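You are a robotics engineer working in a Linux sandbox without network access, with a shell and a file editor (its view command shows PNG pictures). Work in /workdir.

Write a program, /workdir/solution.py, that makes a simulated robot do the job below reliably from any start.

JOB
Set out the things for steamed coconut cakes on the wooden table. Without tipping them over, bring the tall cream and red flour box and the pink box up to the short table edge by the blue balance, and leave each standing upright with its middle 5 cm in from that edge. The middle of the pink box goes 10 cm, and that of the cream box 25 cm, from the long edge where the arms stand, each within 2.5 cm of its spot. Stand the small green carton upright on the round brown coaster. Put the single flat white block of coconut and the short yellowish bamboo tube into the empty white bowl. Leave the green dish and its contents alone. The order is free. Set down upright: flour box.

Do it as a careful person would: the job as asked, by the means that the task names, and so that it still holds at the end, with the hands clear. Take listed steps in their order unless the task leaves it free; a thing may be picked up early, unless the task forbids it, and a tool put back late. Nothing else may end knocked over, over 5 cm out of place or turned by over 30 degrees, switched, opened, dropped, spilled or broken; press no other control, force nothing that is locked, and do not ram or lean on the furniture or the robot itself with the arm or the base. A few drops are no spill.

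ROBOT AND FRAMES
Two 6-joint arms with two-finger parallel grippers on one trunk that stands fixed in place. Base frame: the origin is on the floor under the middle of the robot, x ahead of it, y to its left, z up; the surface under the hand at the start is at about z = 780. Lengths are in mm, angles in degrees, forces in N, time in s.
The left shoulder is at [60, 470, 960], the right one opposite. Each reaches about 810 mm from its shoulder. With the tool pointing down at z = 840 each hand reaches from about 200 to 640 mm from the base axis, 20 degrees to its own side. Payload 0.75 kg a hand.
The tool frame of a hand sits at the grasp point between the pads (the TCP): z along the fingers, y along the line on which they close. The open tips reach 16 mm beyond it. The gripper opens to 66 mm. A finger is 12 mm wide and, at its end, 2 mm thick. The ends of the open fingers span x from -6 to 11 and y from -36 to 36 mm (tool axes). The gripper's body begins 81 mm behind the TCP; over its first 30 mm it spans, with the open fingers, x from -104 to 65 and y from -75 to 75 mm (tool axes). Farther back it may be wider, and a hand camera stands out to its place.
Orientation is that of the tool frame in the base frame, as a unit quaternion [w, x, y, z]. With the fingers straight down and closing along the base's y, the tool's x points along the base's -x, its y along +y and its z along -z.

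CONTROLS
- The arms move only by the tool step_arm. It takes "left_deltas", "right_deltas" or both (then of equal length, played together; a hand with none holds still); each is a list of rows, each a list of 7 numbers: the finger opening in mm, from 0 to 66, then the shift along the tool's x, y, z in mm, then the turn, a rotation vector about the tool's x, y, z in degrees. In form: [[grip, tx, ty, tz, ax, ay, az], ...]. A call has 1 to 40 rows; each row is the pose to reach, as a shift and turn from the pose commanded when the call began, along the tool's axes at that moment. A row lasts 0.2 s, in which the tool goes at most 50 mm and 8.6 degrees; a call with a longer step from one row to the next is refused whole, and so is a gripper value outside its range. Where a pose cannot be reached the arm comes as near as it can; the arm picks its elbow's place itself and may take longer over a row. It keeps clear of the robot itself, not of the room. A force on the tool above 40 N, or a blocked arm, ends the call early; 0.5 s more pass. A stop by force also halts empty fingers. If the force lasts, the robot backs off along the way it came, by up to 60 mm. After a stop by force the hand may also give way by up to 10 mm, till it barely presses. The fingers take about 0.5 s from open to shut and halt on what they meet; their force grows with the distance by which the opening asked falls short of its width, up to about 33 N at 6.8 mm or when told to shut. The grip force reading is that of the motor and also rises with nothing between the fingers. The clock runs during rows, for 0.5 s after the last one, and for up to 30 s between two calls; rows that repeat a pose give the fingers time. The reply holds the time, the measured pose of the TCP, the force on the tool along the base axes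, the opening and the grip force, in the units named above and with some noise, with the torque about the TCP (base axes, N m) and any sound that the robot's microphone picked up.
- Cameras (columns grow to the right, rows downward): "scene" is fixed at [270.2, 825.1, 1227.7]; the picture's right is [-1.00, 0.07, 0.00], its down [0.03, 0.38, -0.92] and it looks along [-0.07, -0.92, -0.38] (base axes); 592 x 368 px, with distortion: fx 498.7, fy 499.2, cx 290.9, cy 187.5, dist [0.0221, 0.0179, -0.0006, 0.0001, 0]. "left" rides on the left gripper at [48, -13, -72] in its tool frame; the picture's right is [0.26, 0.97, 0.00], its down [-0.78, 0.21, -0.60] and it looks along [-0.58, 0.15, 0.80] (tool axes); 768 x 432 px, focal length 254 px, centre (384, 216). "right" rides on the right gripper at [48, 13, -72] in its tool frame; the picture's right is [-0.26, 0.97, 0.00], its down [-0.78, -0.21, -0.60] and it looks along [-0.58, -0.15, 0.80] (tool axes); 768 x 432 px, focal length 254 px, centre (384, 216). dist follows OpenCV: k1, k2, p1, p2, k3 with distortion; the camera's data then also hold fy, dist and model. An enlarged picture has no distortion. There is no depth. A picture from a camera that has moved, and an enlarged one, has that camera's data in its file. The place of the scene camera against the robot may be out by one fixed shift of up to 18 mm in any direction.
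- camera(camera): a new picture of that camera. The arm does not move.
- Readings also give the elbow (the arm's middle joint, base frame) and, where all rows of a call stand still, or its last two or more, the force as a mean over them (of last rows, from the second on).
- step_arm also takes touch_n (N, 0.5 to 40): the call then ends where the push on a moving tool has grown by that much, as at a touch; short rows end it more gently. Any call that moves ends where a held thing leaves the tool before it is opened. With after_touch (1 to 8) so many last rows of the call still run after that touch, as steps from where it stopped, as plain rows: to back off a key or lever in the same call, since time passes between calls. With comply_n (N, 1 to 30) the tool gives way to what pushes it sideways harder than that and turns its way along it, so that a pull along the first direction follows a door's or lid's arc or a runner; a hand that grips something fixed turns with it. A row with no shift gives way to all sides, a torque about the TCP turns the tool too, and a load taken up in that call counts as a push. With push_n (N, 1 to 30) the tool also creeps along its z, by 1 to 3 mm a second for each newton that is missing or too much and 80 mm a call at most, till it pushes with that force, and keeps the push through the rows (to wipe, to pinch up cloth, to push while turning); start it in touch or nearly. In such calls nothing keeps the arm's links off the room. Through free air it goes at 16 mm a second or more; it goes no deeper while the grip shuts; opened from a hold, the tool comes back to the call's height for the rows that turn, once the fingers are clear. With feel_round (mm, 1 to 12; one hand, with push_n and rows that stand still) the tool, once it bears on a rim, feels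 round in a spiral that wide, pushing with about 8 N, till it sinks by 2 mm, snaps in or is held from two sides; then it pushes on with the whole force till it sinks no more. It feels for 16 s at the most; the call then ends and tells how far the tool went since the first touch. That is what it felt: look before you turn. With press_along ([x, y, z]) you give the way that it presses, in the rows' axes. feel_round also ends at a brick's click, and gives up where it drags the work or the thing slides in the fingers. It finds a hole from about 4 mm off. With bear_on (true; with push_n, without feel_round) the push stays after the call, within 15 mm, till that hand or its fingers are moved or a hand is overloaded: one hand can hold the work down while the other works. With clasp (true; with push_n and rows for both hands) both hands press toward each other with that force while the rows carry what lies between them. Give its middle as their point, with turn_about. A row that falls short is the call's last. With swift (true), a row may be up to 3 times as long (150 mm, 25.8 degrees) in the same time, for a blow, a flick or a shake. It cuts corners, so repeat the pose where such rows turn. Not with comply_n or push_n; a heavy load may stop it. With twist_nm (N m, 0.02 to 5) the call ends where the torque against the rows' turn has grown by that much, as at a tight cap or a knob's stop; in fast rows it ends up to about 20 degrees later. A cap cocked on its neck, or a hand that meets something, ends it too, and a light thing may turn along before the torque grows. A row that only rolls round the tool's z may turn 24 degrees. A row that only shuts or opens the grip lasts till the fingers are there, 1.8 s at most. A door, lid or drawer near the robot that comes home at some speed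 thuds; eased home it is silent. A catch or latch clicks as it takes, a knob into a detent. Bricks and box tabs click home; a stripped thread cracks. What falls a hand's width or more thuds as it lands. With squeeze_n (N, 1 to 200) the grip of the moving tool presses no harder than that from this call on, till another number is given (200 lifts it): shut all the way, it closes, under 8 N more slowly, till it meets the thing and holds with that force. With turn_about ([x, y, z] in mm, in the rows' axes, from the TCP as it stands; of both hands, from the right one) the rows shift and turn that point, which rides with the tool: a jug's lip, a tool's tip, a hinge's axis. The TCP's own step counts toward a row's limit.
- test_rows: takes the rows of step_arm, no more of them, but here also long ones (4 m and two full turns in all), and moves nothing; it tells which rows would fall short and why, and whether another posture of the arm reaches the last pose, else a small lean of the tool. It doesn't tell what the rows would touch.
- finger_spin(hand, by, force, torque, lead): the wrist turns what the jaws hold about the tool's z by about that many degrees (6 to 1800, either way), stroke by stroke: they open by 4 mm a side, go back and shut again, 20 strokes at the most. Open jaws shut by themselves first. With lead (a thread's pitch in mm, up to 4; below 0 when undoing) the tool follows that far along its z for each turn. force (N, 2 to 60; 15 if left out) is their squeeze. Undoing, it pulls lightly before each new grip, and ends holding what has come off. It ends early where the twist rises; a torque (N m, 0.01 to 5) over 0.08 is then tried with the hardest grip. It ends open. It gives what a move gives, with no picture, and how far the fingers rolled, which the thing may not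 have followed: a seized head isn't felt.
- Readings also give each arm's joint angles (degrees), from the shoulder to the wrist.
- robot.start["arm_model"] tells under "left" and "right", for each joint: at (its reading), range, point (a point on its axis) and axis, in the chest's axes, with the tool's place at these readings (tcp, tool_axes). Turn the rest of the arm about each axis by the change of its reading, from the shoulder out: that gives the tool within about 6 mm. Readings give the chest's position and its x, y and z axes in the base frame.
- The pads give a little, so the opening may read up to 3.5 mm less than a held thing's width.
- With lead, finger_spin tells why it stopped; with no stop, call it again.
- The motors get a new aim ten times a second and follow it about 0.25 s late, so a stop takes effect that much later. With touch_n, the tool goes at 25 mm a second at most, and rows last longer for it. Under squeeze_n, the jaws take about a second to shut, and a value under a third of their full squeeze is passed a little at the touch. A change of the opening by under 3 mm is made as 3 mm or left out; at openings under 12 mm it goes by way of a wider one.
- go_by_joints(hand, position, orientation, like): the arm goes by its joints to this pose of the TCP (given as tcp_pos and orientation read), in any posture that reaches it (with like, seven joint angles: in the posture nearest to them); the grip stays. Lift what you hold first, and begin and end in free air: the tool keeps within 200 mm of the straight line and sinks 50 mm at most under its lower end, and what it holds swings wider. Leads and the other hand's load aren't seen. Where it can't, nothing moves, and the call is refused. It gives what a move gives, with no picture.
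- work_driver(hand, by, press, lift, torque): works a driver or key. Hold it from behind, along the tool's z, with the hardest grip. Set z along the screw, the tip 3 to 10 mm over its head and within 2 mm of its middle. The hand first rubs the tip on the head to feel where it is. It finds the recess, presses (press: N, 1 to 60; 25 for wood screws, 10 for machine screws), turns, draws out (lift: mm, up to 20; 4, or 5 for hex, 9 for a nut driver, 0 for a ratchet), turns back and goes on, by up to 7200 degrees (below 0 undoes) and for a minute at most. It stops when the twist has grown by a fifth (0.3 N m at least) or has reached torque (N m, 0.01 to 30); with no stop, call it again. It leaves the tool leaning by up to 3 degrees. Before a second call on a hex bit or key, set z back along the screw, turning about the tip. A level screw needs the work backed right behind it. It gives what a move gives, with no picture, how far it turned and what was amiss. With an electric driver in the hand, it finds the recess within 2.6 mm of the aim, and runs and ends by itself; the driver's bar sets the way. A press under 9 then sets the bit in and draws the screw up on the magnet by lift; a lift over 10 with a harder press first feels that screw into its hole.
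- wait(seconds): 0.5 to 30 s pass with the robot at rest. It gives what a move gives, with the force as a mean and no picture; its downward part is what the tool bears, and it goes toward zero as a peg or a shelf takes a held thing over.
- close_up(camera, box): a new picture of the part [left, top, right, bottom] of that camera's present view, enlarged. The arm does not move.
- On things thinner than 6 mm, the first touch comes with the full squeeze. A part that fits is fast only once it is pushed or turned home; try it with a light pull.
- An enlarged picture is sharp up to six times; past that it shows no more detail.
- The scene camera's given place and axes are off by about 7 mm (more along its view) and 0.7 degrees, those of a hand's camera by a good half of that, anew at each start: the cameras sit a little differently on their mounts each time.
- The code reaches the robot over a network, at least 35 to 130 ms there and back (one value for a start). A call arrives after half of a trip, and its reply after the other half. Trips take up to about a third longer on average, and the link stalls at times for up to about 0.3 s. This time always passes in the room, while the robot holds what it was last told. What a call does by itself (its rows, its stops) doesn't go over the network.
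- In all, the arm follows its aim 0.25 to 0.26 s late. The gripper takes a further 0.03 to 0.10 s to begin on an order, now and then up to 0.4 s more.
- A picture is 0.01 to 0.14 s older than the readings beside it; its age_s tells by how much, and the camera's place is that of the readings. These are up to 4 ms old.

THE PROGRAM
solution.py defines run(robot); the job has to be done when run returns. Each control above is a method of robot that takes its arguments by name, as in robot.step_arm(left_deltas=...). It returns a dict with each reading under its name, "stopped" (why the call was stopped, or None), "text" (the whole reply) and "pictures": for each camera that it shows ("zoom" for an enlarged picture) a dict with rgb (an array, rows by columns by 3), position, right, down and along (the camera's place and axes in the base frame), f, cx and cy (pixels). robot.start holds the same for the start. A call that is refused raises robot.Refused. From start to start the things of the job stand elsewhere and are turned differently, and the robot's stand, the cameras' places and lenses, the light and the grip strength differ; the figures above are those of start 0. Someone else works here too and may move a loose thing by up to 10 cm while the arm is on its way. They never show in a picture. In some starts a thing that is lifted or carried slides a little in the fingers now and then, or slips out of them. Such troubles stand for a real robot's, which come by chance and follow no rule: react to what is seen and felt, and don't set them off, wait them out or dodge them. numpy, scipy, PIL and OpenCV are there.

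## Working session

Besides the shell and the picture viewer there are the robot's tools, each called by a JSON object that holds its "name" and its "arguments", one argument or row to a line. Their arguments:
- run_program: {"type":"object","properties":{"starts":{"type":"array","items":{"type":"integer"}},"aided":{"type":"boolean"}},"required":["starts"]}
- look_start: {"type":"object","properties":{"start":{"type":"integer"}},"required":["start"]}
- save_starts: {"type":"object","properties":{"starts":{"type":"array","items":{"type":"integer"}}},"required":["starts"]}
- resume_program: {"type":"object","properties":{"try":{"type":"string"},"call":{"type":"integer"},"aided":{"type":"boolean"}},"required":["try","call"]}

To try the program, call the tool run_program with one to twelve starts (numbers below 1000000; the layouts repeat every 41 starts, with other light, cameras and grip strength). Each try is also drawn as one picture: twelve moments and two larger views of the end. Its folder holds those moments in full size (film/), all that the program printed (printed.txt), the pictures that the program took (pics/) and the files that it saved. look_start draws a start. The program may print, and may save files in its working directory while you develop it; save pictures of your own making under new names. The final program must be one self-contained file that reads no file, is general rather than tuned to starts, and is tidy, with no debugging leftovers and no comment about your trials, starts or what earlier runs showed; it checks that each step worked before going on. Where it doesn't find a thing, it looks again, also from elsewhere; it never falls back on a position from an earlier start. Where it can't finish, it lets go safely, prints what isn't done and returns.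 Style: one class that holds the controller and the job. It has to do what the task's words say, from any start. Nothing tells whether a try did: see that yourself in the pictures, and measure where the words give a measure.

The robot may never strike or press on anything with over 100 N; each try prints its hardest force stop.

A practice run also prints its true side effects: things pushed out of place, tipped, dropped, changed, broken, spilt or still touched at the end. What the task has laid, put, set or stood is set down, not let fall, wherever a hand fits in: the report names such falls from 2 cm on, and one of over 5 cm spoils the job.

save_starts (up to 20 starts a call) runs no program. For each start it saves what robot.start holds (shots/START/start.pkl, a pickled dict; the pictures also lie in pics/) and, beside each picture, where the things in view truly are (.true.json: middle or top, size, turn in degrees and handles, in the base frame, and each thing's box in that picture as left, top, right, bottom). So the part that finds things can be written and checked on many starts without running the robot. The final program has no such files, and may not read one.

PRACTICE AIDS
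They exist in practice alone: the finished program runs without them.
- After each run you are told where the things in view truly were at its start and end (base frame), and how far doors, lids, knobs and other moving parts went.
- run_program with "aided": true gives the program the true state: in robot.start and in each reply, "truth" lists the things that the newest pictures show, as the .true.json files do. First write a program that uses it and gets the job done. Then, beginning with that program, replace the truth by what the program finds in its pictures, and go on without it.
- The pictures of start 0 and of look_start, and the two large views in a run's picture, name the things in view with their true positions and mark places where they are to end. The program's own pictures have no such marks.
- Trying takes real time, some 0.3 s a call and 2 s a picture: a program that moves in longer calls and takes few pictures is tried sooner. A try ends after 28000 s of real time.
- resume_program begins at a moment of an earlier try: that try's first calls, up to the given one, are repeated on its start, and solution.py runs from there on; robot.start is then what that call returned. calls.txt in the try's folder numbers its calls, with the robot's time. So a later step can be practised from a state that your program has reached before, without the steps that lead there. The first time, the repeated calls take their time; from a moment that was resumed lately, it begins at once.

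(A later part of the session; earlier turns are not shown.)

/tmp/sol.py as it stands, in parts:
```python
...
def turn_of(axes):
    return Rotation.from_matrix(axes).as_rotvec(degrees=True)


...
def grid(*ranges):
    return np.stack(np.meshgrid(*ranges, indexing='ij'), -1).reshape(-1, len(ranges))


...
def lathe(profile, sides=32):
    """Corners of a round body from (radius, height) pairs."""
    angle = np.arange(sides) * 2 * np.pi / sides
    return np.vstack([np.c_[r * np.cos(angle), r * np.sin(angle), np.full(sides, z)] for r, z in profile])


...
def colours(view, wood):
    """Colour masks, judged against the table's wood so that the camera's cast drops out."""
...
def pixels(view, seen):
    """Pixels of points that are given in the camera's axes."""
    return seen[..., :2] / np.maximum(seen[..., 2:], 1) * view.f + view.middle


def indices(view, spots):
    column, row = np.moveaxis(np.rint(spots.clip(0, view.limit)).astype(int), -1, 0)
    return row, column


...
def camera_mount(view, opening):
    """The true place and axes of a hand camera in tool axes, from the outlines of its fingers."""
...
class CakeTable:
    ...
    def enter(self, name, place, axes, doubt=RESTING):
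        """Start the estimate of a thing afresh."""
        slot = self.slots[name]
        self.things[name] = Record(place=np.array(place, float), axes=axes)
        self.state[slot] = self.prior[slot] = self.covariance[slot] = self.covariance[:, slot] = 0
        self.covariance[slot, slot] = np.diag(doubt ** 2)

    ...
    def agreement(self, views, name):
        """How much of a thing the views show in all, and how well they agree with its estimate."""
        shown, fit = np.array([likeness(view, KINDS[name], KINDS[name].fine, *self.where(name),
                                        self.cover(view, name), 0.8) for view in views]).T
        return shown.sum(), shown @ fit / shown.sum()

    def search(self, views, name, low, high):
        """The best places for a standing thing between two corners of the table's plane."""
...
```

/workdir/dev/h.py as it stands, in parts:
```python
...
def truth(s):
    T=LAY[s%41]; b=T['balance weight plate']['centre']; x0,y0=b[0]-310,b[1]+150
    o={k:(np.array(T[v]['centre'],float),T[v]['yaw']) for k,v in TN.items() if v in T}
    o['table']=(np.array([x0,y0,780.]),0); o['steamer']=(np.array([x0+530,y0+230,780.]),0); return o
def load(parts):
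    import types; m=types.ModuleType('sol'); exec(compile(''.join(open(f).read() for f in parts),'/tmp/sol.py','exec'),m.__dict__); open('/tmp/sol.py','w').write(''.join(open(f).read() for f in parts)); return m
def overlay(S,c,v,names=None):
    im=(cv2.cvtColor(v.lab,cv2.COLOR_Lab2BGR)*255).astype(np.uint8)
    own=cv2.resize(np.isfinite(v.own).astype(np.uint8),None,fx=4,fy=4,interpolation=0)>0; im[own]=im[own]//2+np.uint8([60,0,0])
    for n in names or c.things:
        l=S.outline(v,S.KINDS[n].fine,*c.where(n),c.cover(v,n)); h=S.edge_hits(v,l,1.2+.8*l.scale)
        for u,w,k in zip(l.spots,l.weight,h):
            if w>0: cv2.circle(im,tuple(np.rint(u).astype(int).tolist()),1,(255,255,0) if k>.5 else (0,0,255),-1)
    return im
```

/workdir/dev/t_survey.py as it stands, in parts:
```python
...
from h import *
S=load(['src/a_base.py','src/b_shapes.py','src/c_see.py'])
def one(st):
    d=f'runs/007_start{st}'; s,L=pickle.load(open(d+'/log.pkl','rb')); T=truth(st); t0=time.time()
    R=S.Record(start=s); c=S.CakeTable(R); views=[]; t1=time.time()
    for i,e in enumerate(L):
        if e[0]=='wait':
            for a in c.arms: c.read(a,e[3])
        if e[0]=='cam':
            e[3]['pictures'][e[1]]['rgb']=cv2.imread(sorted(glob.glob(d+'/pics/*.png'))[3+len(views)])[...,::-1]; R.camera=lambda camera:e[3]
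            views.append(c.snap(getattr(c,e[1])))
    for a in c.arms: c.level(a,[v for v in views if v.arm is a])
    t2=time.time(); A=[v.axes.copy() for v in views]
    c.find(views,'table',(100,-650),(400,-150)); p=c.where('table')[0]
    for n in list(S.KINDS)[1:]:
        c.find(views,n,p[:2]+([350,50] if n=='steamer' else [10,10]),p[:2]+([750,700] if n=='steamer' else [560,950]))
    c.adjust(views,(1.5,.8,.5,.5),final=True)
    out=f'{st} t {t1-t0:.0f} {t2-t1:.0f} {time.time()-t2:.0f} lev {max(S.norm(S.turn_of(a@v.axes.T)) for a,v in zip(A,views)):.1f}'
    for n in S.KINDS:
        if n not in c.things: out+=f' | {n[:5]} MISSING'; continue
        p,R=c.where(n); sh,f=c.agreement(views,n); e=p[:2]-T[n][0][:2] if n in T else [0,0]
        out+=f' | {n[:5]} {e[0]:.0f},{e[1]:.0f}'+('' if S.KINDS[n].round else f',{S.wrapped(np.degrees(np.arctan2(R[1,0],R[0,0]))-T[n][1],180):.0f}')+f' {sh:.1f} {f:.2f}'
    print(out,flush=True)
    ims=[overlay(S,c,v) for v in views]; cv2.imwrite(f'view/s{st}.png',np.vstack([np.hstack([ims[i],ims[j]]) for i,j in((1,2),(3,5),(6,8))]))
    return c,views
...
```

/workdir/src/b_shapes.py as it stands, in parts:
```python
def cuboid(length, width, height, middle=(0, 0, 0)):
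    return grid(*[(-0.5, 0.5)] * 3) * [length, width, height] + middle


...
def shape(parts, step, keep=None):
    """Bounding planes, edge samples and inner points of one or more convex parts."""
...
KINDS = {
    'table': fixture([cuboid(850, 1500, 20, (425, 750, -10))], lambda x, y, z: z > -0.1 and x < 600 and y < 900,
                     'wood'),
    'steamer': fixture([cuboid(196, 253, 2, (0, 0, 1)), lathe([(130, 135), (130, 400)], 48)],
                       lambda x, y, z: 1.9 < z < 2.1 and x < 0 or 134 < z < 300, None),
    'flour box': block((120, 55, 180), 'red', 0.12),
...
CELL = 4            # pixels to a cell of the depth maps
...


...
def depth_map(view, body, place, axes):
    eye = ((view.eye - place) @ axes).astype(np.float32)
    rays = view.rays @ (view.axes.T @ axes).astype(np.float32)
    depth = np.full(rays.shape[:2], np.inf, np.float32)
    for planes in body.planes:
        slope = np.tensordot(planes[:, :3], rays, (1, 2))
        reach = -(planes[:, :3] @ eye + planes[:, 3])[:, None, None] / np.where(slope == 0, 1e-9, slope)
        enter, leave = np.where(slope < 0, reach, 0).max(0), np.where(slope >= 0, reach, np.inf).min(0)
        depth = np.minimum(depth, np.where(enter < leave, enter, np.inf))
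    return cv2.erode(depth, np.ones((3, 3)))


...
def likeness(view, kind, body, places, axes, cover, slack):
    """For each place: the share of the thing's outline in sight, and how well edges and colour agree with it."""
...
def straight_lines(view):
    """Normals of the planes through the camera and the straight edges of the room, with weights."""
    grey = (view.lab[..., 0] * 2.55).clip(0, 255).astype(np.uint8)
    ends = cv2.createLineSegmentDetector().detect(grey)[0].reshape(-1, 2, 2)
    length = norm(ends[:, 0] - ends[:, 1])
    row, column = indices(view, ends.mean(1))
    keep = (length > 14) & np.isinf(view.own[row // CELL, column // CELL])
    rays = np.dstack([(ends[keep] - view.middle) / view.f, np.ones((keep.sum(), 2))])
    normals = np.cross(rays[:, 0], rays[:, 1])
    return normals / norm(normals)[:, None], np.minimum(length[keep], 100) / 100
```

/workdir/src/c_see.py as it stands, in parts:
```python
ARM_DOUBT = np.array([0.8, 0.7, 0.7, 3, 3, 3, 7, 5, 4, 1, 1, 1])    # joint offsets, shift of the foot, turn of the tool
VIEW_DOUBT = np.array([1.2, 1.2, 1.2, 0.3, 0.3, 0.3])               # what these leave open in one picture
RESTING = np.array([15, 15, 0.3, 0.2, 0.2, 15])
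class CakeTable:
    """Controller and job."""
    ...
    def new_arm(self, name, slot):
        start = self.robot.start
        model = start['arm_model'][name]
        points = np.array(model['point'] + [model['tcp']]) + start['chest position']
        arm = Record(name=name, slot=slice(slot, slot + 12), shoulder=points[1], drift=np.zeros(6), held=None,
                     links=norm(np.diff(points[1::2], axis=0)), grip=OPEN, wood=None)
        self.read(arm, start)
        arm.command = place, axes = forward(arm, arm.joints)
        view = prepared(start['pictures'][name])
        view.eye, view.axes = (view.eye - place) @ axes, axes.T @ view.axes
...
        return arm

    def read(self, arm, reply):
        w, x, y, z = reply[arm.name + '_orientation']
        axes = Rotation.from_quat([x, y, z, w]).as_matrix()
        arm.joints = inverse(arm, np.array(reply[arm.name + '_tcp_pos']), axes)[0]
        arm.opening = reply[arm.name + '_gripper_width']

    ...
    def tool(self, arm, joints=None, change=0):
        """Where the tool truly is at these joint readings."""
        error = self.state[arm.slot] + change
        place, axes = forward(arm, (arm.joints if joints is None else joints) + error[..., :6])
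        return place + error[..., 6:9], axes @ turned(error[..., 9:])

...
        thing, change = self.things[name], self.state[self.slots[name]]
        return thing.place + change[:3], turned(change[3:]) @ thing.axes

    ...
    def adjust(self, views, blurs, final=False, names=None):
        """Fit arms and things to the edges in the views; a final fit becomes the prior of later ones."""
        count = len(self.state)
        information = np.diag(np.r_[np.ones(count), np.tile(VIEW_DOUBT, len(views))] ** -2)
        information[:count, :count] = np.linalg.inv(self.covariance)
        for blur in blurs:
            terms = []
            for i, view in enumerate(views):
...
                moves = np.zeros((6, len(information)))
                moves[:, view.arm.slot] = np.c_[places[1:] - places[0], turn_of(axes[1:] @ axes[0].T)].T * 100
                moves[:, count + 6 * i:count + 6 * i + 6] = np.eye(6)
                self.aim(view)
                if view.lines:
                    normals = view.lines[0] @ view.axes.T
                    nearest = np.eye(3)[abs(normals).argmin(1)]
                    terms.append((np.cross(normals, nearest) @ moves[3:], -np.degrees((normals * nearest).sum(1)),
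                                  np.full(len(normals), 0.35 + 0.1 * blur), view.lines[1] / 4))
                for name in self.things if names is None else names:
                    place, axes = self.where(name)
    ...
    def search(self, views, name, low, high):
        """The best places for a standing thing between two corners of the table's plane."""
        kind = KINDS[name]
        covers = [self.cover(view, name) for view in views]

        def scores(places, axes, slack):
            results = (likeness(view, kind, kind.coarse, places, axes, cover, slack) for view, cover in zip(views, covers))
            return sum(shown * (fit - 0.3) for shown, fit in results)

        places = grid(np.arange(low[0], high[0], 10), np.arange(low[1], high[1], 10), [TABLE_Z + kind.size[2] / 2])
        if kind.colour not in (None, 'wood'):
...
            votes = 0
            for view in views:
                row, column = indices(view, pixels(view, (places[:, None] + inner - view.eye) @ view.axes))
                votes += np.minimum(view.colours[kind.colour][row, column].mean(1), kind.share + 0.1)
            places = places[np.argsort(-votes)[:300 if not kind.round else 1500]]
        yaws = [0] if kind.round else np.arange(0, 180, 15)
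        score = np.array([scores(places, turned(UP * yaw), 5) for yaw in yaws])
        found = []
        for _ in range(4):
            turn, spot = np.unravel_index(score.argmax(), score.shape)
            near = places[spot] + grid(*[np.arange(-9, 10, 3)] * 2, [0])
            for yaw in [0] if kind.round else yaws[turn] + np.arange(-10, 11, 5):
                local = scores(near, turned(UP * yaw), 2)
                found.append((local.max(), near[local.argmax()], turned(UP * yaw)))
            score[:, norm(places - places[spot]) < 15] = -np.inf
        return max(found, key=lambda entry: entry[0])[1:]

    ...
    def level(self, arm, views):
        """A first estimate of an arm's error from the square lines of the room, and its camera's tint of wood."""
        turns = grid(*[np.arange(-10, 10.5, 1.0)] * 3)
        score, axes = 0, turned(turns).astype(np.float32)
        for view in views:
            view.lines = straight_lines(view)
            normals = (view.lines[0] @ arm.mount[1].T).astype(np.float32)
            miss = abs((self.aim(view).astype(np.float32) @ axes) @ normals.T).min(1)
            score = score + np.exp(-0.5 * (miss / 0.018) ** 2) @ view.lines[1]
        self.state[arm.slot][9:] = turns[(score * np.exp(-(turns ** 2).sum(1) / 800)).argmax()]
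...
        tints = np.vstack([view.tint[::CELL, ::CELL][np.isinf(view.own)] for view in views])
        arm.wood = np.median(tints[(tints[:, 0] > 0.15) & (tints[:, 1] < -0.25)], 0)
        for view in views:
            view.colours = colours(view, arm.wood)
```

View /workdir/view/a.png

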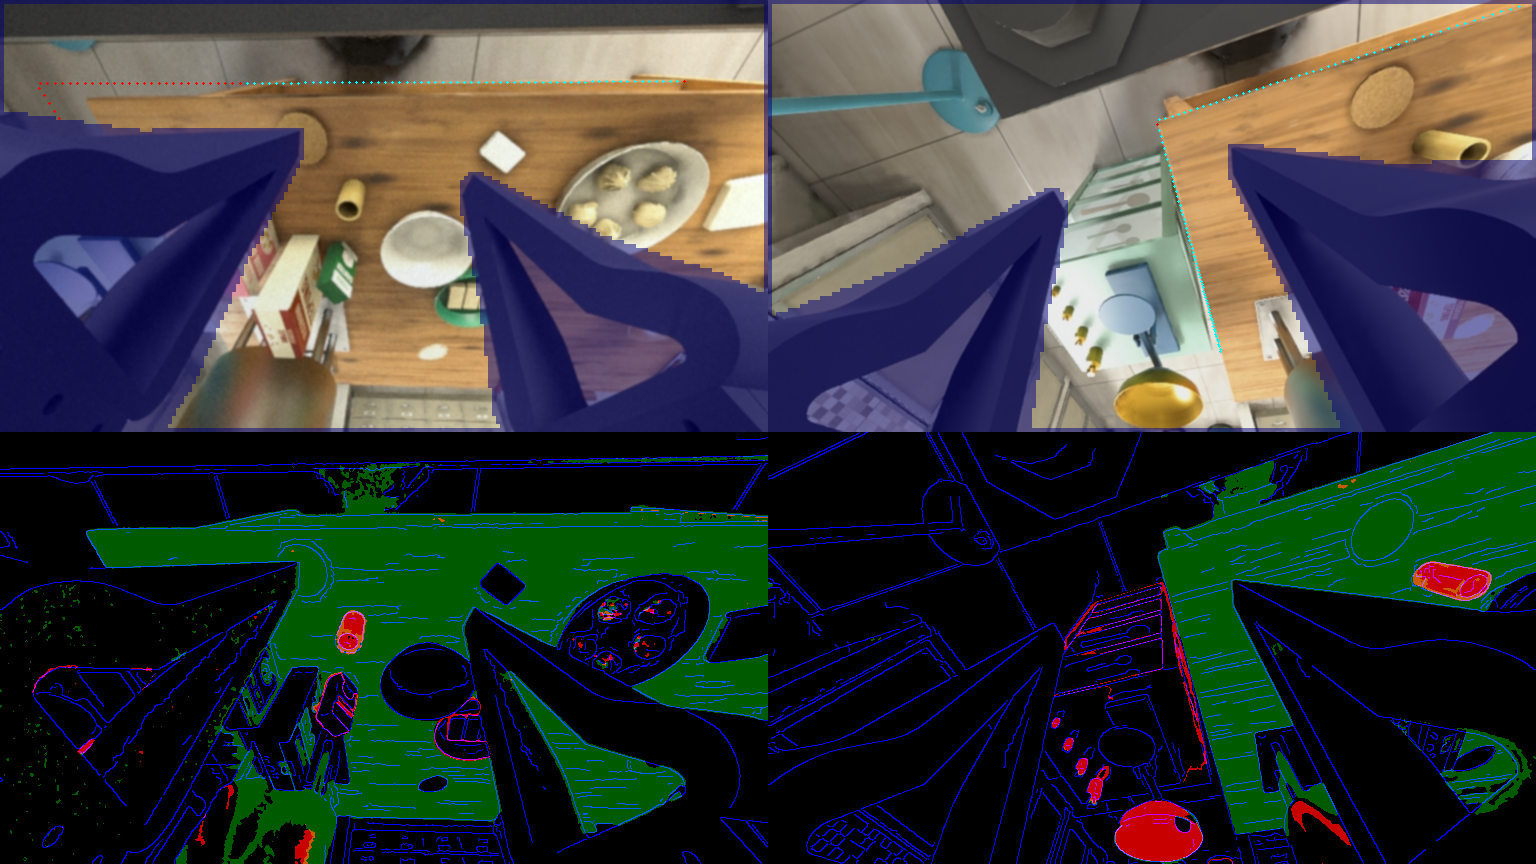

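```bash
cd /workdir; python3 - <<'E'
import re
p='src/b_shapes.py'; s=open(p).read()
s=s.replace("WAYS = 8            # bins of edge direction","WAYS = 8            # bins of edge direction\nFAR = 1e4           # depth where nothing is in the way")
s=s.replace("np.full(rays.shape[:2], np.inf, np.float32)","np.full(rays.shape[:2], FAR, np.float32)").replace("np.where(enter < leave, enter, np.inf))","np.where(enter < leave, enter, FAR))")
s=s.replace("np.isinf(view.own[row // CELL, column // CELL])","(view.own[row // CELL, column // CELL] == FAR)")
open(p,'w').write(s)
p='src/c_see.py'; s=open(p).read()
s=s.replace("[np.isinf(view.own)]","[view.own == FAR]")
open(p,'w').write(s)
E
cat > /tmp/d.py <<'E'
import sys; sys.path.insert(0,'dev')
import t_survey as t
from h import *
S=t.S
adj=S.CakeTable.adjust
def adjust(self,views,blurs,**k):
    print('before',self.state[:24])
    for b in blurs:
        adj(self,views,[b],**k); print(self.state[views[0].arm.slot],[int((abs(v.lines[0]@v.axes.T).min(1)<.01).sum()) for v in views],[len(v.lines[0]) for v in views])
    if views[0].arm.name=='right': sys.exit()
S.CakeTable.adjust=adjust
t.one(22)
E
python3 /tmp/d.py; python3 - <<'E'
import pickle,numpy as np
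L,O=pickle.load(open('/workdir/dev/starts.pkl','rb'))
for o in O:
    if o.s==22: print(o.h,o.x[:3].round(1),(o.Rt.T@np.degrees(o.x[3:])).round(1),o.sc)
E
```

```text
before [0. 0. 0. 0. 0. 0. 0. 0. 0. 5. 1. 1. 0. 0. 0. 0. 0. 0. 0. 0. 0. 0. 0. 0.]
[ 0.1 -0.1 -0.1 -4.3 -1.   0.   0.   0.   0.   0.4  0.1  0. ] [58, 37, 58, 48, 63] [229, 247, 211, 213, 229]
[ 0.  -0.1 -0.1 -4.3 -1.1  0.   0.   0.   0.   0.4  0.1  0. ] [59, 37, 58, 48, 63] [229, 247, 211, 213, 229]
[ 0.1 -0.1 -0.1 -4.3 -1.1  0.   0.   0.   0.   0.3  0.   0. ] [58, 37, 58, 47, 63] [229, 247, 211, 213, 229]
[ 0.1 -0.1 -0.1 -4.4 -1.1  0.   0.   0.   0.   0.3 -0.   0. ] [57, 38, 57, 48, 63] [229, 247, 211, 213, 229]
[ 0.1 -0.1 -0.1 -4.5 -1.1  0.   0.   0.   0.   0.2 -0.   0. ] [58, 38, 58, 48, 64] [229, 247, 211, 213, 229]
before [ 0.1 -0.1 -0.1 -4.5 -1.1  0.   0.   0.   0.   0.2 -0.   0.   0.   0.   0.   0.   0.   0.   0.   0.   0.  -1.   1.   2. ]
[-0.2 -0.  -0.   1.1 -0.1  1.8  0.   0.   0.  -0.1  0.1  0.2] [81, 97, 96, 71] [241, 275, 254, 256]
[-0.2 -0.  -0.   1.1 -0.1  1.8  0.   0.   0.  -0.1  0.   0.2] [81, 99, 96, 70] [241, 275, 254, 256]
[-0.2 -0.  -0.   1.1 -0.1  1.8  0.   0.   0.  -0.1  0.   0.2] [82, 97, 96, 71] [241, 275, 254, 256]
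[-0.2 -0.  -0.   1.2 -0.1  1.8  0.   0.   0.  -0.1  0.   0.2] [82, 97, 96, 71] [241, 275, 254, 256]
[-0.2 -0.  -0.   1.2 -0.1  1.8  0.   0.   0.  -0.1  0.   0.2] [82, 97, 96, 71] [241, 275, 254, 256]
right [-2.6  2.1  0.6] [-0.7  0.8  2.2] 0.621978194107544
left [-4.3 -0.3  2.4] [3.7 2.9 0.4] 0.5464523324295643
```

```bash
cd /workdir; python3 dev/errmodel.py runs/006_start5 runs/006_start13 runs/006_start16 | grep chi | awk '{k=$3; a[k]=a[k]" "$5} END{for(k in a) print k,a[k]}'; python3 - <<'E'
import pickle,numpy as np
np.set_printoptions(precision=2,suppress=True,linewidth=200)
L,O=pickle.load(open('/workdir/dev/starts.pkl','rb'))
for h in('left','right'):
    X=np.array([np.r_[o.x[:3],np.degrees(o.x[3:])] for o in O if o.h==h and o.sc>.5]); print(h,len(X),X.mean(0),X.std(0),np.abs(X).max(0)); print(np.corrcoef(X.T)[:3,3:]); 
    print(np.linalg.lstsq(np.c_[np.radians(X[:,3:]),np.ones(len(X))],X[:,:3],rcond=None)[0].T)
E
```

```text
jrot+jpos  1.02 0.81 1.82 1.37 2.37 1.35
jrot+jpos+tool  0.90 0.73 1.47 1.31 1.85 1.26
joint+tool+base  0.82 0.75 0.84 1.12 0.82 1.12
joint+bt  1.14 0.84 1.00 1.33 0.94 1.25
base  2.04 1.53 2.84 3.97 3.36 3.53
joint+tool  1.02 0.82 1.56 1.41 1.88 1.31
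joint  1.27 0.96 1.93 1.51 2.56 1.37
tool  2.24 2.32 3.44 7.31 4.04 6.20
left 41 [-1.79 -0.81  0.   -0.39 -0.04  0.02] [2.29 4.14 1.93 1.53 2.03 1.97] [ 6.37 10.18  5.84  3.65  6.01  5.48]
[[ 0.71  0.   -0.12]
 [ 0.28  0.64  0.16]
 [-0.46  0.73  0.11]]
[[ 76.61  30.01 -11.76  -1.24]
 [110.86 116.15 -11.49   0.05]
 [-11.46  38.54  -8.21  -0.04]]
right 46 [-0.07 -0.54  1.39 -1.06 -0.12 -0.03] [2.05 3.22 0.83 1.92 1.84 2.01] [ 6.63 10.75  3.46  5.35  3.92  4.76]
[[-0.82 -0.37 -0.17]
 [ 0.42 -0.53 -0.09]
 [ 0.21  0.01  0.13]]
[[-48.13  -4.87  -8.13  -0.98]
 [ 68.15 -78.54  -5.44   0.56]
 [  5.84  -2.2    3.01   1.5 ]]
```

```bash
cd /workdir; python3 - <<'E'
p='src/c_see.py'; s=open(p).read()
s=s.replace("""        arm.mount = camera_mount(view, arm.opening)
        return arm
""","""        arm.mount = camera_mount(view, arm.opening)
        slopes, block = self.tool_slopes(arm, arm.joints)[:3], (arm.slot, arm.slot)
        self.covariance[block] = np.linalg.inv(np.diag(ARM_DOUBT ** -2) + slopes.T @ slopes / TIP_DOUBT ** 2)
        return arm
""")
s=s.replace("VIEW_DOUBT =","TIP_DOUBT = 4.0                                                     # what they add up to at the fingertips\nVIEW_DOUBT =",1)
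s=s.replace("""    def where(self, name):""","""    def tool_slopes(self, arm, joints):
        \"\"\"How the tool shifts and turns with each of the arm's errors.\"\"\"
        places, axes = self.tool(arm, joints, np.r_[np.zeros((1, 12)), np.eye(12) / 100])
        return np.c_[places[1:] - places[0], turn_of(axes[1:] @ axes[0].T)].T * 100

    def where(self, name):""")
s=s.replace("""                places, axes = self.tool(view.arm, view.joints, np.r_[np.zeros((1, 12)), np.eye(12) * 0.01])
""","").replace("np.c_[places[1:] - places[0], turn_of(axes[1:] @ axes[0].T)].T * 100\n                moves","self.tool_slopes(view.arm, view.joints)\n                moves")
open(p,'w').write(s)
E
python3 dev/t_survey.py 22 3 2>&1 | tail -5
```

```text
    return self._map_async(func, iterable, mapstar, chunksize).get()
           ~~~~~~~~~~~~~~~~~~~~~~~~~~~~~~~~~~~~~~~~~~~~~~~~~~~~~~~^^
    raise self._value
KeyError: 'table'
```

```bash
cd /workdir; cat > /tmp/d.py <<'E'
import sys; sys.path.insert(0,'dev')
import t_survey as t
from h import *
S=t.S
def find(self,views,name,low,high):
    p,R=self.search(views,name,low,high); self.enter(name,p,R); print(p,np.array([self.agreement([v],name) for v in views]).T*10); self.adjust(views,(3,1.5,.8)); print(self.where(name)[0],self.agreement(views,name),self.state[:24],[a.mount[0] for a in self.arms],[a.wood*10 for a in self.arms])
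    ims=[overlay(S,self,v) for v in views]; cv2.imwrite('view/a.png',np.vstack([np.hstack([ims[i],ims[j]]) for i,j in((2,5),(0,7))])); sys.exit()
S.CakeTable.find=find
t.one(int(sys.argv[1]))
E
python3 /tmp/d.py 22;python3 /tmp/d.py 3
```

```text
[ 250. -400.  780.] [[3.3 2.9 4.8 3.5 2.8 8.8 4.4 6.8 3.2]
 [2.3 7.1 6.9 7.4 2.8 8.6 8.1 7.8 9.1]]
[ 247.  -400.9  780. ] (np.float64(3.8763544132951706), np.float64(0.594313655068669)) [ 0.   0.2  0.1 -1.4 -0.2  0.   4.   2.8 -0.  -0.3  0.5  0.  -0.4 -0.1 -0.   1.3  0.1  1.6  0.3 -1.3  0.2 -0.1 -0.1  0.2] [array([ 43.9, -12.4, -73.1]), array([ 46.8,  15.5, -67.2])] [array([ 2.7, -4.6], dtype=float32), array([ 2.8, -4.4], dtype=float32)]
[ 250. -350.  780.] [[2.5 3.7 5.5 3.6 2.3 7.4 4.2 7.8 3.1]
 [2.5 0.6 4.6 3.2 2.5 1.8 5.4 5.6 8.6]]
[ 246.  -344.8  780. ] (np.float64(3.98726618939095), np.float64(0.3702357836697267)) [-0.1 -0.  -0.   0.2 -0.4  1.3 -1.3  0.7 -0.1 -0.  -0.2  0.1  0.3  0.2  0.1 -1.8  0.4  3.   1.1  2.5  0.1  0.1  0.3  0.3] [array([ 49.8, -13. , -75.7]), array([ 48.6,  15.2, -72.9])] [array([ 3.4, -5. ], dtype=float32), array([ 3.1, -4.8], dtype=float32)]
```

View /workdir/view/a.png

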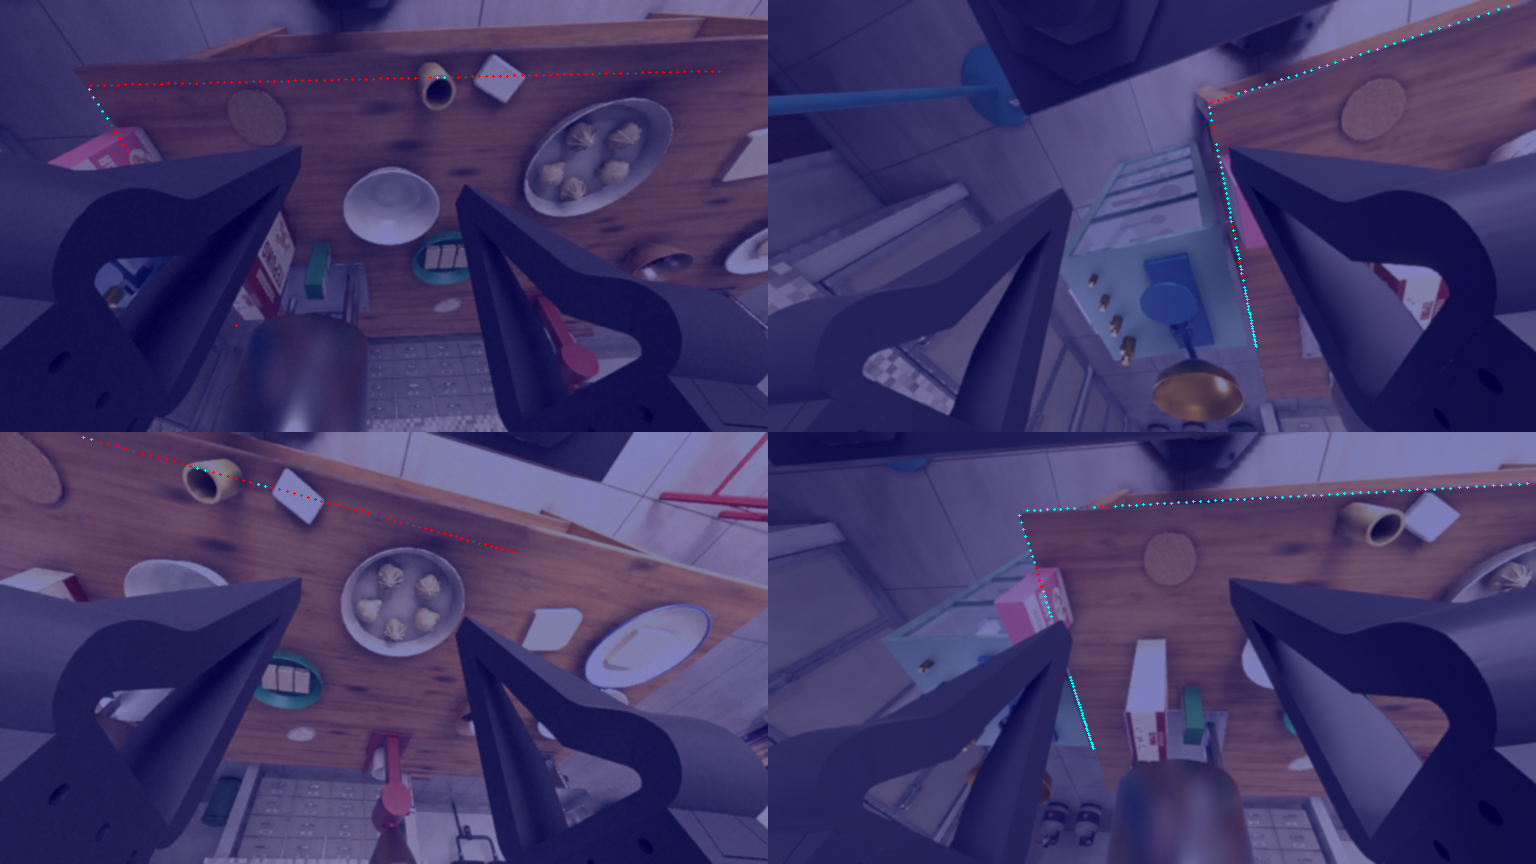

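```bash
cd /workdir; sed -i '/self.adjust(views, (8, 8, 5, 3, 2), names=())/d' src/c_see.py; sed -i 's/    t2=time.time(); A=/    c.adjust(views,(8,8,5,3,2)); t2=time.time(); A=/' dev/t_survey.py; sed -i 's/np.isfinite(v.own)/(v.own<S.FAR)/' dev/h.py; python3 dev/t_survey.py 22 3 0 1 2>&1 | tail -5
```

```text
22 t 1 2 12 lev 0.5 | table -1,-3 4.0 0.77 | steam 17,-2 3.5 0.63 | flour 3,-2,0 4.3 0.83 | pink  3,-2,-0 4.2 0.88 | carto 3,-1,-1 4.5 0.87 | bowl 2,-1 4.5 0.92 | dish 0,-1 4.5 0.86 | tray MISSING | tube 2,-2 5.6 0.85 | cocon MISSING | coast 2,-3 5.6 0.75
3 t 1 2 12 lev 0.5 | table 1,6 2.9 0.60 | steam 16,4 3.6 0.66 | flour 3,5,-0 3.8 0.89 | pink  1,4,-0 3.6 0.96 | carto 3,6,-0 4.3 0.81 | bowl 2,6 5.2 0.92 | dish -1,6 4.5 0.83 | tray 0,6 4.1 0.94 | tube 1,7 4.0 0.86 | cocon 215,-387,28 1.2 0.54 | coast 1,5 4.1 0.87
0 t 1 1 11 lev 0.4 | table -4,-0 3.4 0.72 | steam -4,-0 4.1 0.61 | flour -2,-2,-0 3.5 0.61 | pink  -3,-1,0 3.8 0.95 | carto -3,-1,0 5.1 0.89 | bowl -3,-1 4.5 0.93 | dish -6,-1 4.9 0.83 | tray -4,-1 4.1 0.95 | tube -3,-1 3.4 0.85 | cocon MISSING | coast -4,-1 4.1 0.85
1 t 1 1 12 lev 0.5 | table -1,1 2.8 0.84 | steam -0,0 3.7 0.57 | flour -1,-0,-0 3.9 0.91 | pink  -2,0,-0 3.2 0.94 | carto -1,1,0 3.5 0.88 | bowl -1,1 5.6 0.90 | dish 0,0 5.1 0.82 | tray MISSING | tube -1,1 3.6 0.79 | cocon MISSING | coast -2,0 3.1 0.69
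```

```bash
cd /workdir; python3 - <<'E'
p='src/c_see.py'; s=open(p).read()
a=s.index("            inner = grid(*[(-0.3"); b=s.index("        yaws = [0] if")
s=s[:a]+"""            inner = grid(*[(-0.3, 0, 0.3)] * 2, (-0.4, -0.15, 0.15, 0.4)) * kind.size[[1, 1, 2]]
            points = places[:, None] + np.r_[inner, lathe([(0.5 * kind.size[0] + 18, 0)], 12)]
            votes = 0
            for view, cover in zip(views, covers):
                seen = (points - view.eye) @ view.axes
                row, column = indices(view, pixels(view, seen))
                hits = view.colours[kind.colour][row, column] & (cover[row // CELL, column // CELL] > seen[..., 2] - 20)
                votes += np.minimum(hits[:, :len(inner)].mean(1), kind.share + 0.2) - 0.4 * hits[:, len(inner):].mean(1)
            places = places[np.argsort(-votes)[:1500 if kind.round else 250]]
"""+s[b:]
open(p,'w').write(s)
E
python3 dev/t_survey.py 22 3 0 1 6 8 9 11 14 18 25 26 2>&1 | tail -12
```

```text
3 t 1 2 11 lev 0.5 | table 1,6 2.8 0.60 | steam 16,4 3.6 0.66 | flour 3,5,-0 4.6 0.87 | pink  1,4,-0 3.6 0.96 | carto 3,6,-0 4.3 0.80 | bowl 2,6 5.2 0.92 | dish -1,6 4.5 0.83 | tray 0,6 4.1 0.95 | tube 1,7 4.0 0.84 | cocon 1,6,1 3.8 0.80 | coast 0,6 4.1 0.88
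22 t 1 2 12 lev 0.5 | table -3,-3 4.0 0.74 | steam 16,-2 3.5 0.63 | flour 3,-2,0 4.3 0.83 | pink  3,-2,-0 4.2 0.89 | carto 3,-1,-1 4.5 0.87 | bowl 2,-1 4.5 0.92 | dish -0,-2 4.5 0.85 | tray 0,0 3.8 0.95 | tube 2,-2 5.6 0.85 | cocon 1,-2,1 4.1 0.79 | coast 2,-3 5.5 0.78
1 t 1 1 11 lev 0.4 | table -1,2 2.8 0.84 | steam -3,1 3.7 0.55 | flour -1,0,-0 3.9 0.91 | pink  -2,1,-0 3.2 0.93 | carto -1,1,0 3.5 0.87 | bowl -2,1 5.6 0.89 | dish 0,0 5.1 0.83 | tray -2,1 4.4 0.97 | tube -1,2 3.5 0.81 | cocon -2,1,-0 3.6 0.79 | coast -2,1 3.1 0.69
0 t 1 2 11 lev 0.4 | table -4,-0 3.4 0.72 | steam -4,-0 4.1 0.61 | flour -2,-2,-0 3.5 0.61 | pink  -3,-1,0 3.8 0.95 | carto -3,-1,0 5.1 0.89 | bowl -4,-1 4.5 0.93 | dish -6,-1 4.9 0.83 | tray -4,-1 4.1 0.95 | tube -4,-1 3.4 0.84 | cocon -4,-1,0 4.0 0.74 | coast -4,-1 4.1 0.86
6 t 1 1 12 lev 0.4 | table -2,-2 3.5 0.90 | steam 13,0 4.1 0.59 | flour -1,-2,-0 2.9 0.74 | pink  -2,-1,0 3.9 0.90 | carto -1,-2,-0 3.6 0.84 | bowl -2,-1 5.6 0.93 | dish 0,0 4.9 0.84 | tray 0,0 4.2 0.97 | tube -2,-1 3.2 0.86 | cocon -3,-1,0 3.6 0.76 | coast -3,-2 4.1 0.81
8 t 1 1 12 lev 0.5 | table -0,1 3.1 0.89 | steam 14,-0 3.1 0.59 | flour 1,-0,-0 2.6 0.81 | pink  -0,0,-0 4.6 0.95 | carto 0,-1,-1 4.0 0.81 | bowl -1,0 5.9 0.89 | dish 0,0 5.5 0.83 | tray -1,-1 4.6 0.95 | tube -0,1 3.2 0.80 | cocon -2,0,0 4.9 0.73 | coast -1,1 3.7 0.86
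9 t 1 2 12 lev 0.4 | table 1,2 2.6 0.91 | steam 17,1 3.8 0.62 | flour 3,0,-0 4.4 0.91 | pink  1,0,-0 2.6 0.90 | carto 2,2,1 4.4 0.87 | bowl 2,2 6.4 0.90 | dish 1,2 4.6 0.86 | tray 2,2 4.3 0.97 | tube 2,2 4.6 0.89 | cocon 2,3,-0 4.5 0.74 | coast 2,2 3.9 0.86
11 t 1 2 11 lev 0.5 | table -2,-0 3.1 0.92 | steam 15,-2 3.3 0.63 | flour 1,-2,0 3.1 0.87 | pink  0,-1,-0 3.6 0.95 | carto 0,0,-1 4.5 0.84 | bowl 0,1 4.9 0.91 | dish 0,0 4.2 0.88 | tray 0,0 4.4 0.95 | tube 0,1 7.1 0.86 | cocon -1,1,0 3.8 0.72 | coast -1,0 4.4 0.83
14 t 1 1 12 lev 0.4 | table -5,-2 3.1 0.77 | steam 11,-7 3.8 0.68 | flour -3,-3,-0 3.2 0.67 | pink  -4,-3,-0 3.0 0.94 | carto -3,-2,1 4.9 0.90 | bowl -2,-1 4.8 0.89 | dish 0,0 4.3 0.81 | tray -5,0 4.2 0.94 | tube -4,0 4.1 0.87 | cocon -2,1,0 3.6 0.74 | coast -4,-3 4.7 0.86
18 t 1 1 12 lev 0.5 | table -2,5 3.3 0.69 | steam 2,6 3.9 0.63 | flour -1,6,0 4.8 0.90 | pink  -2,4,-0 3.2 0.94 | carto -2,6,2 4.2 0.88 | bowl -2,6 4.4 0.92 | dish -5,6 4.7 0.85 | tray 0,0 3.5 0.95 | tube -2,6 4.0 0.83 | cocon -2,6,0 3.4 0.78 | coast -1,6 4.8 0.82
25 t 1 1 11 lev 0.5 | table -3,1 3.6 0.66 | steam -1,2 4.5 0.60 | flour MISSING | pink  -2,1,-0 4.7 0.92 | carto -3,3,2 3.0 0.85 | bowl -1,3 4.1 0.90 | dish 0,0 4.0 0.85 | tray 0,0 3.5 0.96 | tube -3,3 4.0 0.81 | cocon -1,4,0 3.9 0.79 | coast -3,2 5.5 0.84
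26 t 1 1 12 lev 0.4 | table 1,41 2.8 0.69 | steam 16,-1 4.0 0.58 | flour 2,-1,-0 3.4 0.82 | pink  MISSING | carto 2,0,0 3.8 0.87 | bowl 2,1 5.1 0.89 | dish 0,0 5.3 0.83 | tray 1,1 4.3 0.97 | tube 2,1 6.3 0.88 | cocon 1,1,-1 5.8 0.71 | coast 2,1 3.3 0.85
```

```bash
cd /workdir; python3 - <<'E'
import cv2,numpy as np
a=cv2.imread('view/s26.png'); b=cv2.imread('view/s25.png')
cv2.imwrite('view/a.png',np.vstack([np.hstack([a[432:864,768:],a[864:,:768]]),np.hstack([b[864:,:768],b[864:,768:]]),np.hstack([a[864:,768:],b[432:864,768:]])]))
E
```

```text
(no output)
```

View /workdir/view/a.png

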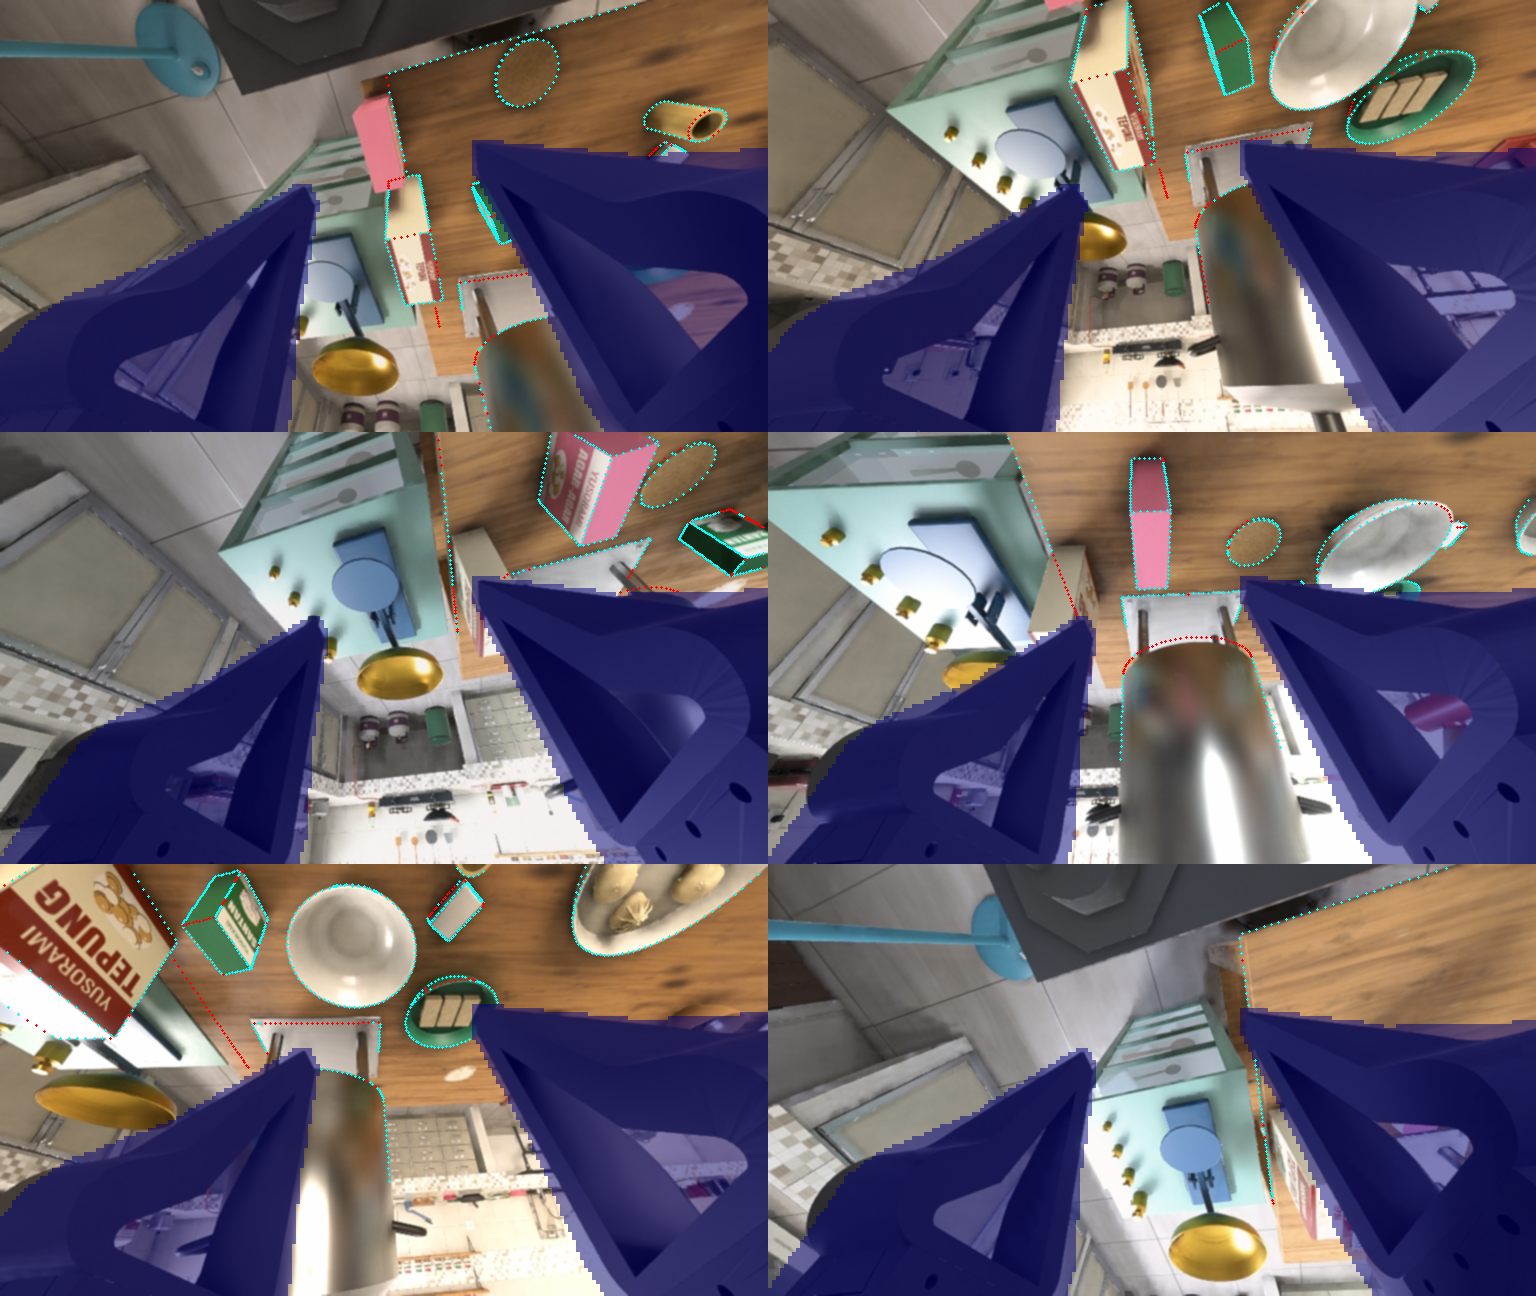

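```bash
cd /workdir; python3 - <<'E'
p='dev/t_survey.py'; s=open(p).read()
a=s.index("    c.find(views,'table'"); b=s.index("    c.adjust(views,(1.5,.8")
s=s[:a]+"""    for n in ['pink box','flour box','carton','bowl','dish','tray','steamer','table','tube','coconut','coaster']:
        c.find(views,n,*{'table':((100,-650),(400,-150)),'steamer':((550,-450),(950,250))}.get(n,((180,-520),(780,600))))
"""+s[b:]
open(p,'w').write(s)
E
sed -i 's/x < 600 and y < 900/x < 800 and y < 900/' src/b_shapes.py
cat > /tmp/d.py <<'E'
import sys; sys.path.insert(0,'dev')
import t_survey as t
from h import *
S=t.S; res=[]
for st in map(int,sys.argv[1:]):
    c,views=t.one(st); T=truth(st); off=c.where('carton')[0]-T['carton'][0]; cov=[c.cover(v,'steamer') for v in views]; k=S.KINDS['steamer']
    P=T['steamer'][0]+off+S.grid(np.arange(-12,13,3),np.arange(-6,7,3),[0]); R=[]
    for r in(120,124,128,132):
        for z in range(125,165,4):
            b=S.shape([S.lathe([(r,z),(r,400)],48)],10,lambda x,y,z:z<300)
            sf=np.array([S.likeness(v,k,b,P,np.eye(3),cv,.5) for v,cv in zip(views,cov)]); sc=(sf[:,0]*sf[:,1]).sum(0)/sf[:,0].sum(0)
            R.append((round(float(sc.max()),2),r,z,*(P[sc.argmax()]-T['steamer'][0]-off)[:2].round().tolist()))
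    print(sorted(R)[::-1][:6])
E
python3 /tmp/d.py 26 25 & python3 /tmp/d.py 9 1; wait
```

```text
26 t 1 1 14 lev 0.3 | table 1,2 2.3 0.89 | steam 16,-1 4.0 0.58 | flour 2,-1,-0 3.2 0.85 | pink  2,-1,-0 2.6 0.84 | carto 2,0,0 3.8 0.87 | bowl 2,1 5.1 0.89 | dish 0,0 5.3 0.83 | tray 2,1 4.3 0.98 | tube 2,1 6.3 0.88 | cocon 2,1,-1 5.8 0.72 | coast 2,1 3.3 0.86
9 t 1 1 14 lev 0.4 | table 2,2 2.5 0.91 | steam 17,1 3.8 0.62 | flour 3,1,-0 4.4 0.91 | pink  2,0,-0 2.6 0.90 | carto 2,2,1 4.4 0.87 | bowl 2,2 6.4 0.90 | dish 1,2 4.6 0.86 | tray 2,2 4.3 0.97 | tube 2,2 4.6 0.89 | cocon 2,3,-0 4.5 0.74 | coast 2,2 3.9 0.86
[(0.74, 132, 141, 6.0, -3.0), (0.73, 128, 141, 3.0, 0.0), (0.7, 128, 145, -3.0, 0.0), (0.69, 132, 145, 3.0, -3.0), (0.68, 128, 137, 9.0, 0.0), (0.64, 132, 137, 12.0, -3.0)]
25 t 1 2 13 lev 0.4 | table -3,2 3.6 0.64 | steam -1,3 4.5 0.61 | flour MISSING | pink  -2,2,-0 4.7 0.92 | carto -3,4,2 3.0 0.85 | bowl -1,4 4.1 0.90 | dish 0,0 4.0 0.86 | tray 0,0 3.5 0.96 | tube -3,3 4.0 0.82 | cocon -0,4,0 3.9 0.79 | coast -3,2 5.4 0.83
[(0.74, 128, 141, 3.0, 0.0), (0.7, 128, 145, 0.0, 0.0), (0.68, 128, 137, 9.0, 0.0), (0.67, 132, 145, 3.0, 0.0), (0.67, 132, 141, 9.0, -3.0), (0.61, 132, 149, -3.0, 0.0)]
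1 t 1 2 13 lev 0.4 | table -1,2 2.7 0.85 | steam -2,1 3.7 0.57 | flour -1,0,-0 3.9 0.90 | pink  -2,1,0 3.2 0.93 | carto -1,2,0 3.5 0.88 | bowl -2,1 5.6 0.89 | dish 0,0 5.1 0.82 | tray -2,1 4.4 0.96 | tube -1,2 3.5 0.80 | cocon -2,1,-0 3.6 0.79 | coast -3,1 3.1 0.69
[(0.75, 128, 145, 0.0, 0.0), (0.73, 132, 145, 6.0, 0.0), (0.7, 128, 149, -3.0, 0.0), (0.69, 132, 141, 9.0, -3.0), (0.69, 128, 141, 6.0, 0.0), (0.66, 132, 149, 3.0, 0.0)]
[(0.69, 128, 141, 3.0, 0.0), (0.68, 132, 141, 6.0, -3.0), (0.68, 128, 145, -3.0, 0.0), (0.63, 132, 145, 3.0, -3.0), (0.62, 128, 137, 9.0, 0.0), (0.58, 132, 137, 9.0, -3.0)]
```

```bash
cd /workdir; sed -i 's/lathe(\[(130, 135), (130, 400)\], 48)/lathe([(129, 143), (129, 400)], 48)/' src/b_shapes.py
cat > /tmp/d.py <<'E'
import sys; sys.path.insert(0,'dev')
import t_survey as t
from h import *
S=t.S
for st in map(int,sys.argv[1:]):
    c,views=t.one(st); T=truth(st); off=c.where('carton')[0]-T['carton'][0]; k=S.KINDS['steamer']
    b=S.shape([S.cuboid(50,900,1,(-25,0,-.5))],15,lambda x,y,z:x>-.1 and z>-.1); b.sharp[:]=True
    P=S.grid(np.arange(130,215,1.),[0],np.arange(700,900,3.))+off
    sf=np.array([S.likeness(v,k,b,P,np.eye(3),v.own,.3) for v in views]); sc=(sf[:,0]*sf[:,1]).sum(0)/(sf[:,0].sum(0)+.3)
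    i=np.argsort(-sc)[:200:14]; print([(*(P[j]-off)[[0,2]].round().tolist(),round(float(sc[j]),2)) for j in i])
E
python3 /tmp/d.py 3 | tail -1 & python3 /tmp/d.py 14 | tail -1; wait
```

```text
[(174.0, 826.0, 0.73), (177.0, 865.0, 0.67), (177.0, 868.0, 0.64), (174.0, 754.0, 0.62), (174.0, 835.0, 0.6), (176.0, 775.0, 0.59), (173.0, 742.0, 0.58), (178.0, 883.0, 0.58), (175.0, 784.0, 0.57), (178.0, 871.0, 0.56), (172.0, 787.0, 0.55), (175.0, 742.0, 0.55), (170.0, 766.0, 0.54), (176.0, 802.0, 0.53), (174.0, 706.0, 0.52)]
[(172.0, 742.0, 0.64), (174.0, 787.0, 0.62), (177.0, 823.0, 0.61), (175.0, 790.0, 0.6), (173.0, 775.0, 0.59), (178.0, 889.0, 0.58), (177.0, 880.0, 0.57), (173.0, 742.0, 0.56), (174.0, 760.0, 0.55), (178.0, 856.0, 0.54), (171.0, 703.0, 0.53), (177.0, 811.0, 0.52), (172.0, 715.0, 0.51), (173.0, 715.0, 0.5), (176.0, 832.0, 0.49)]
```

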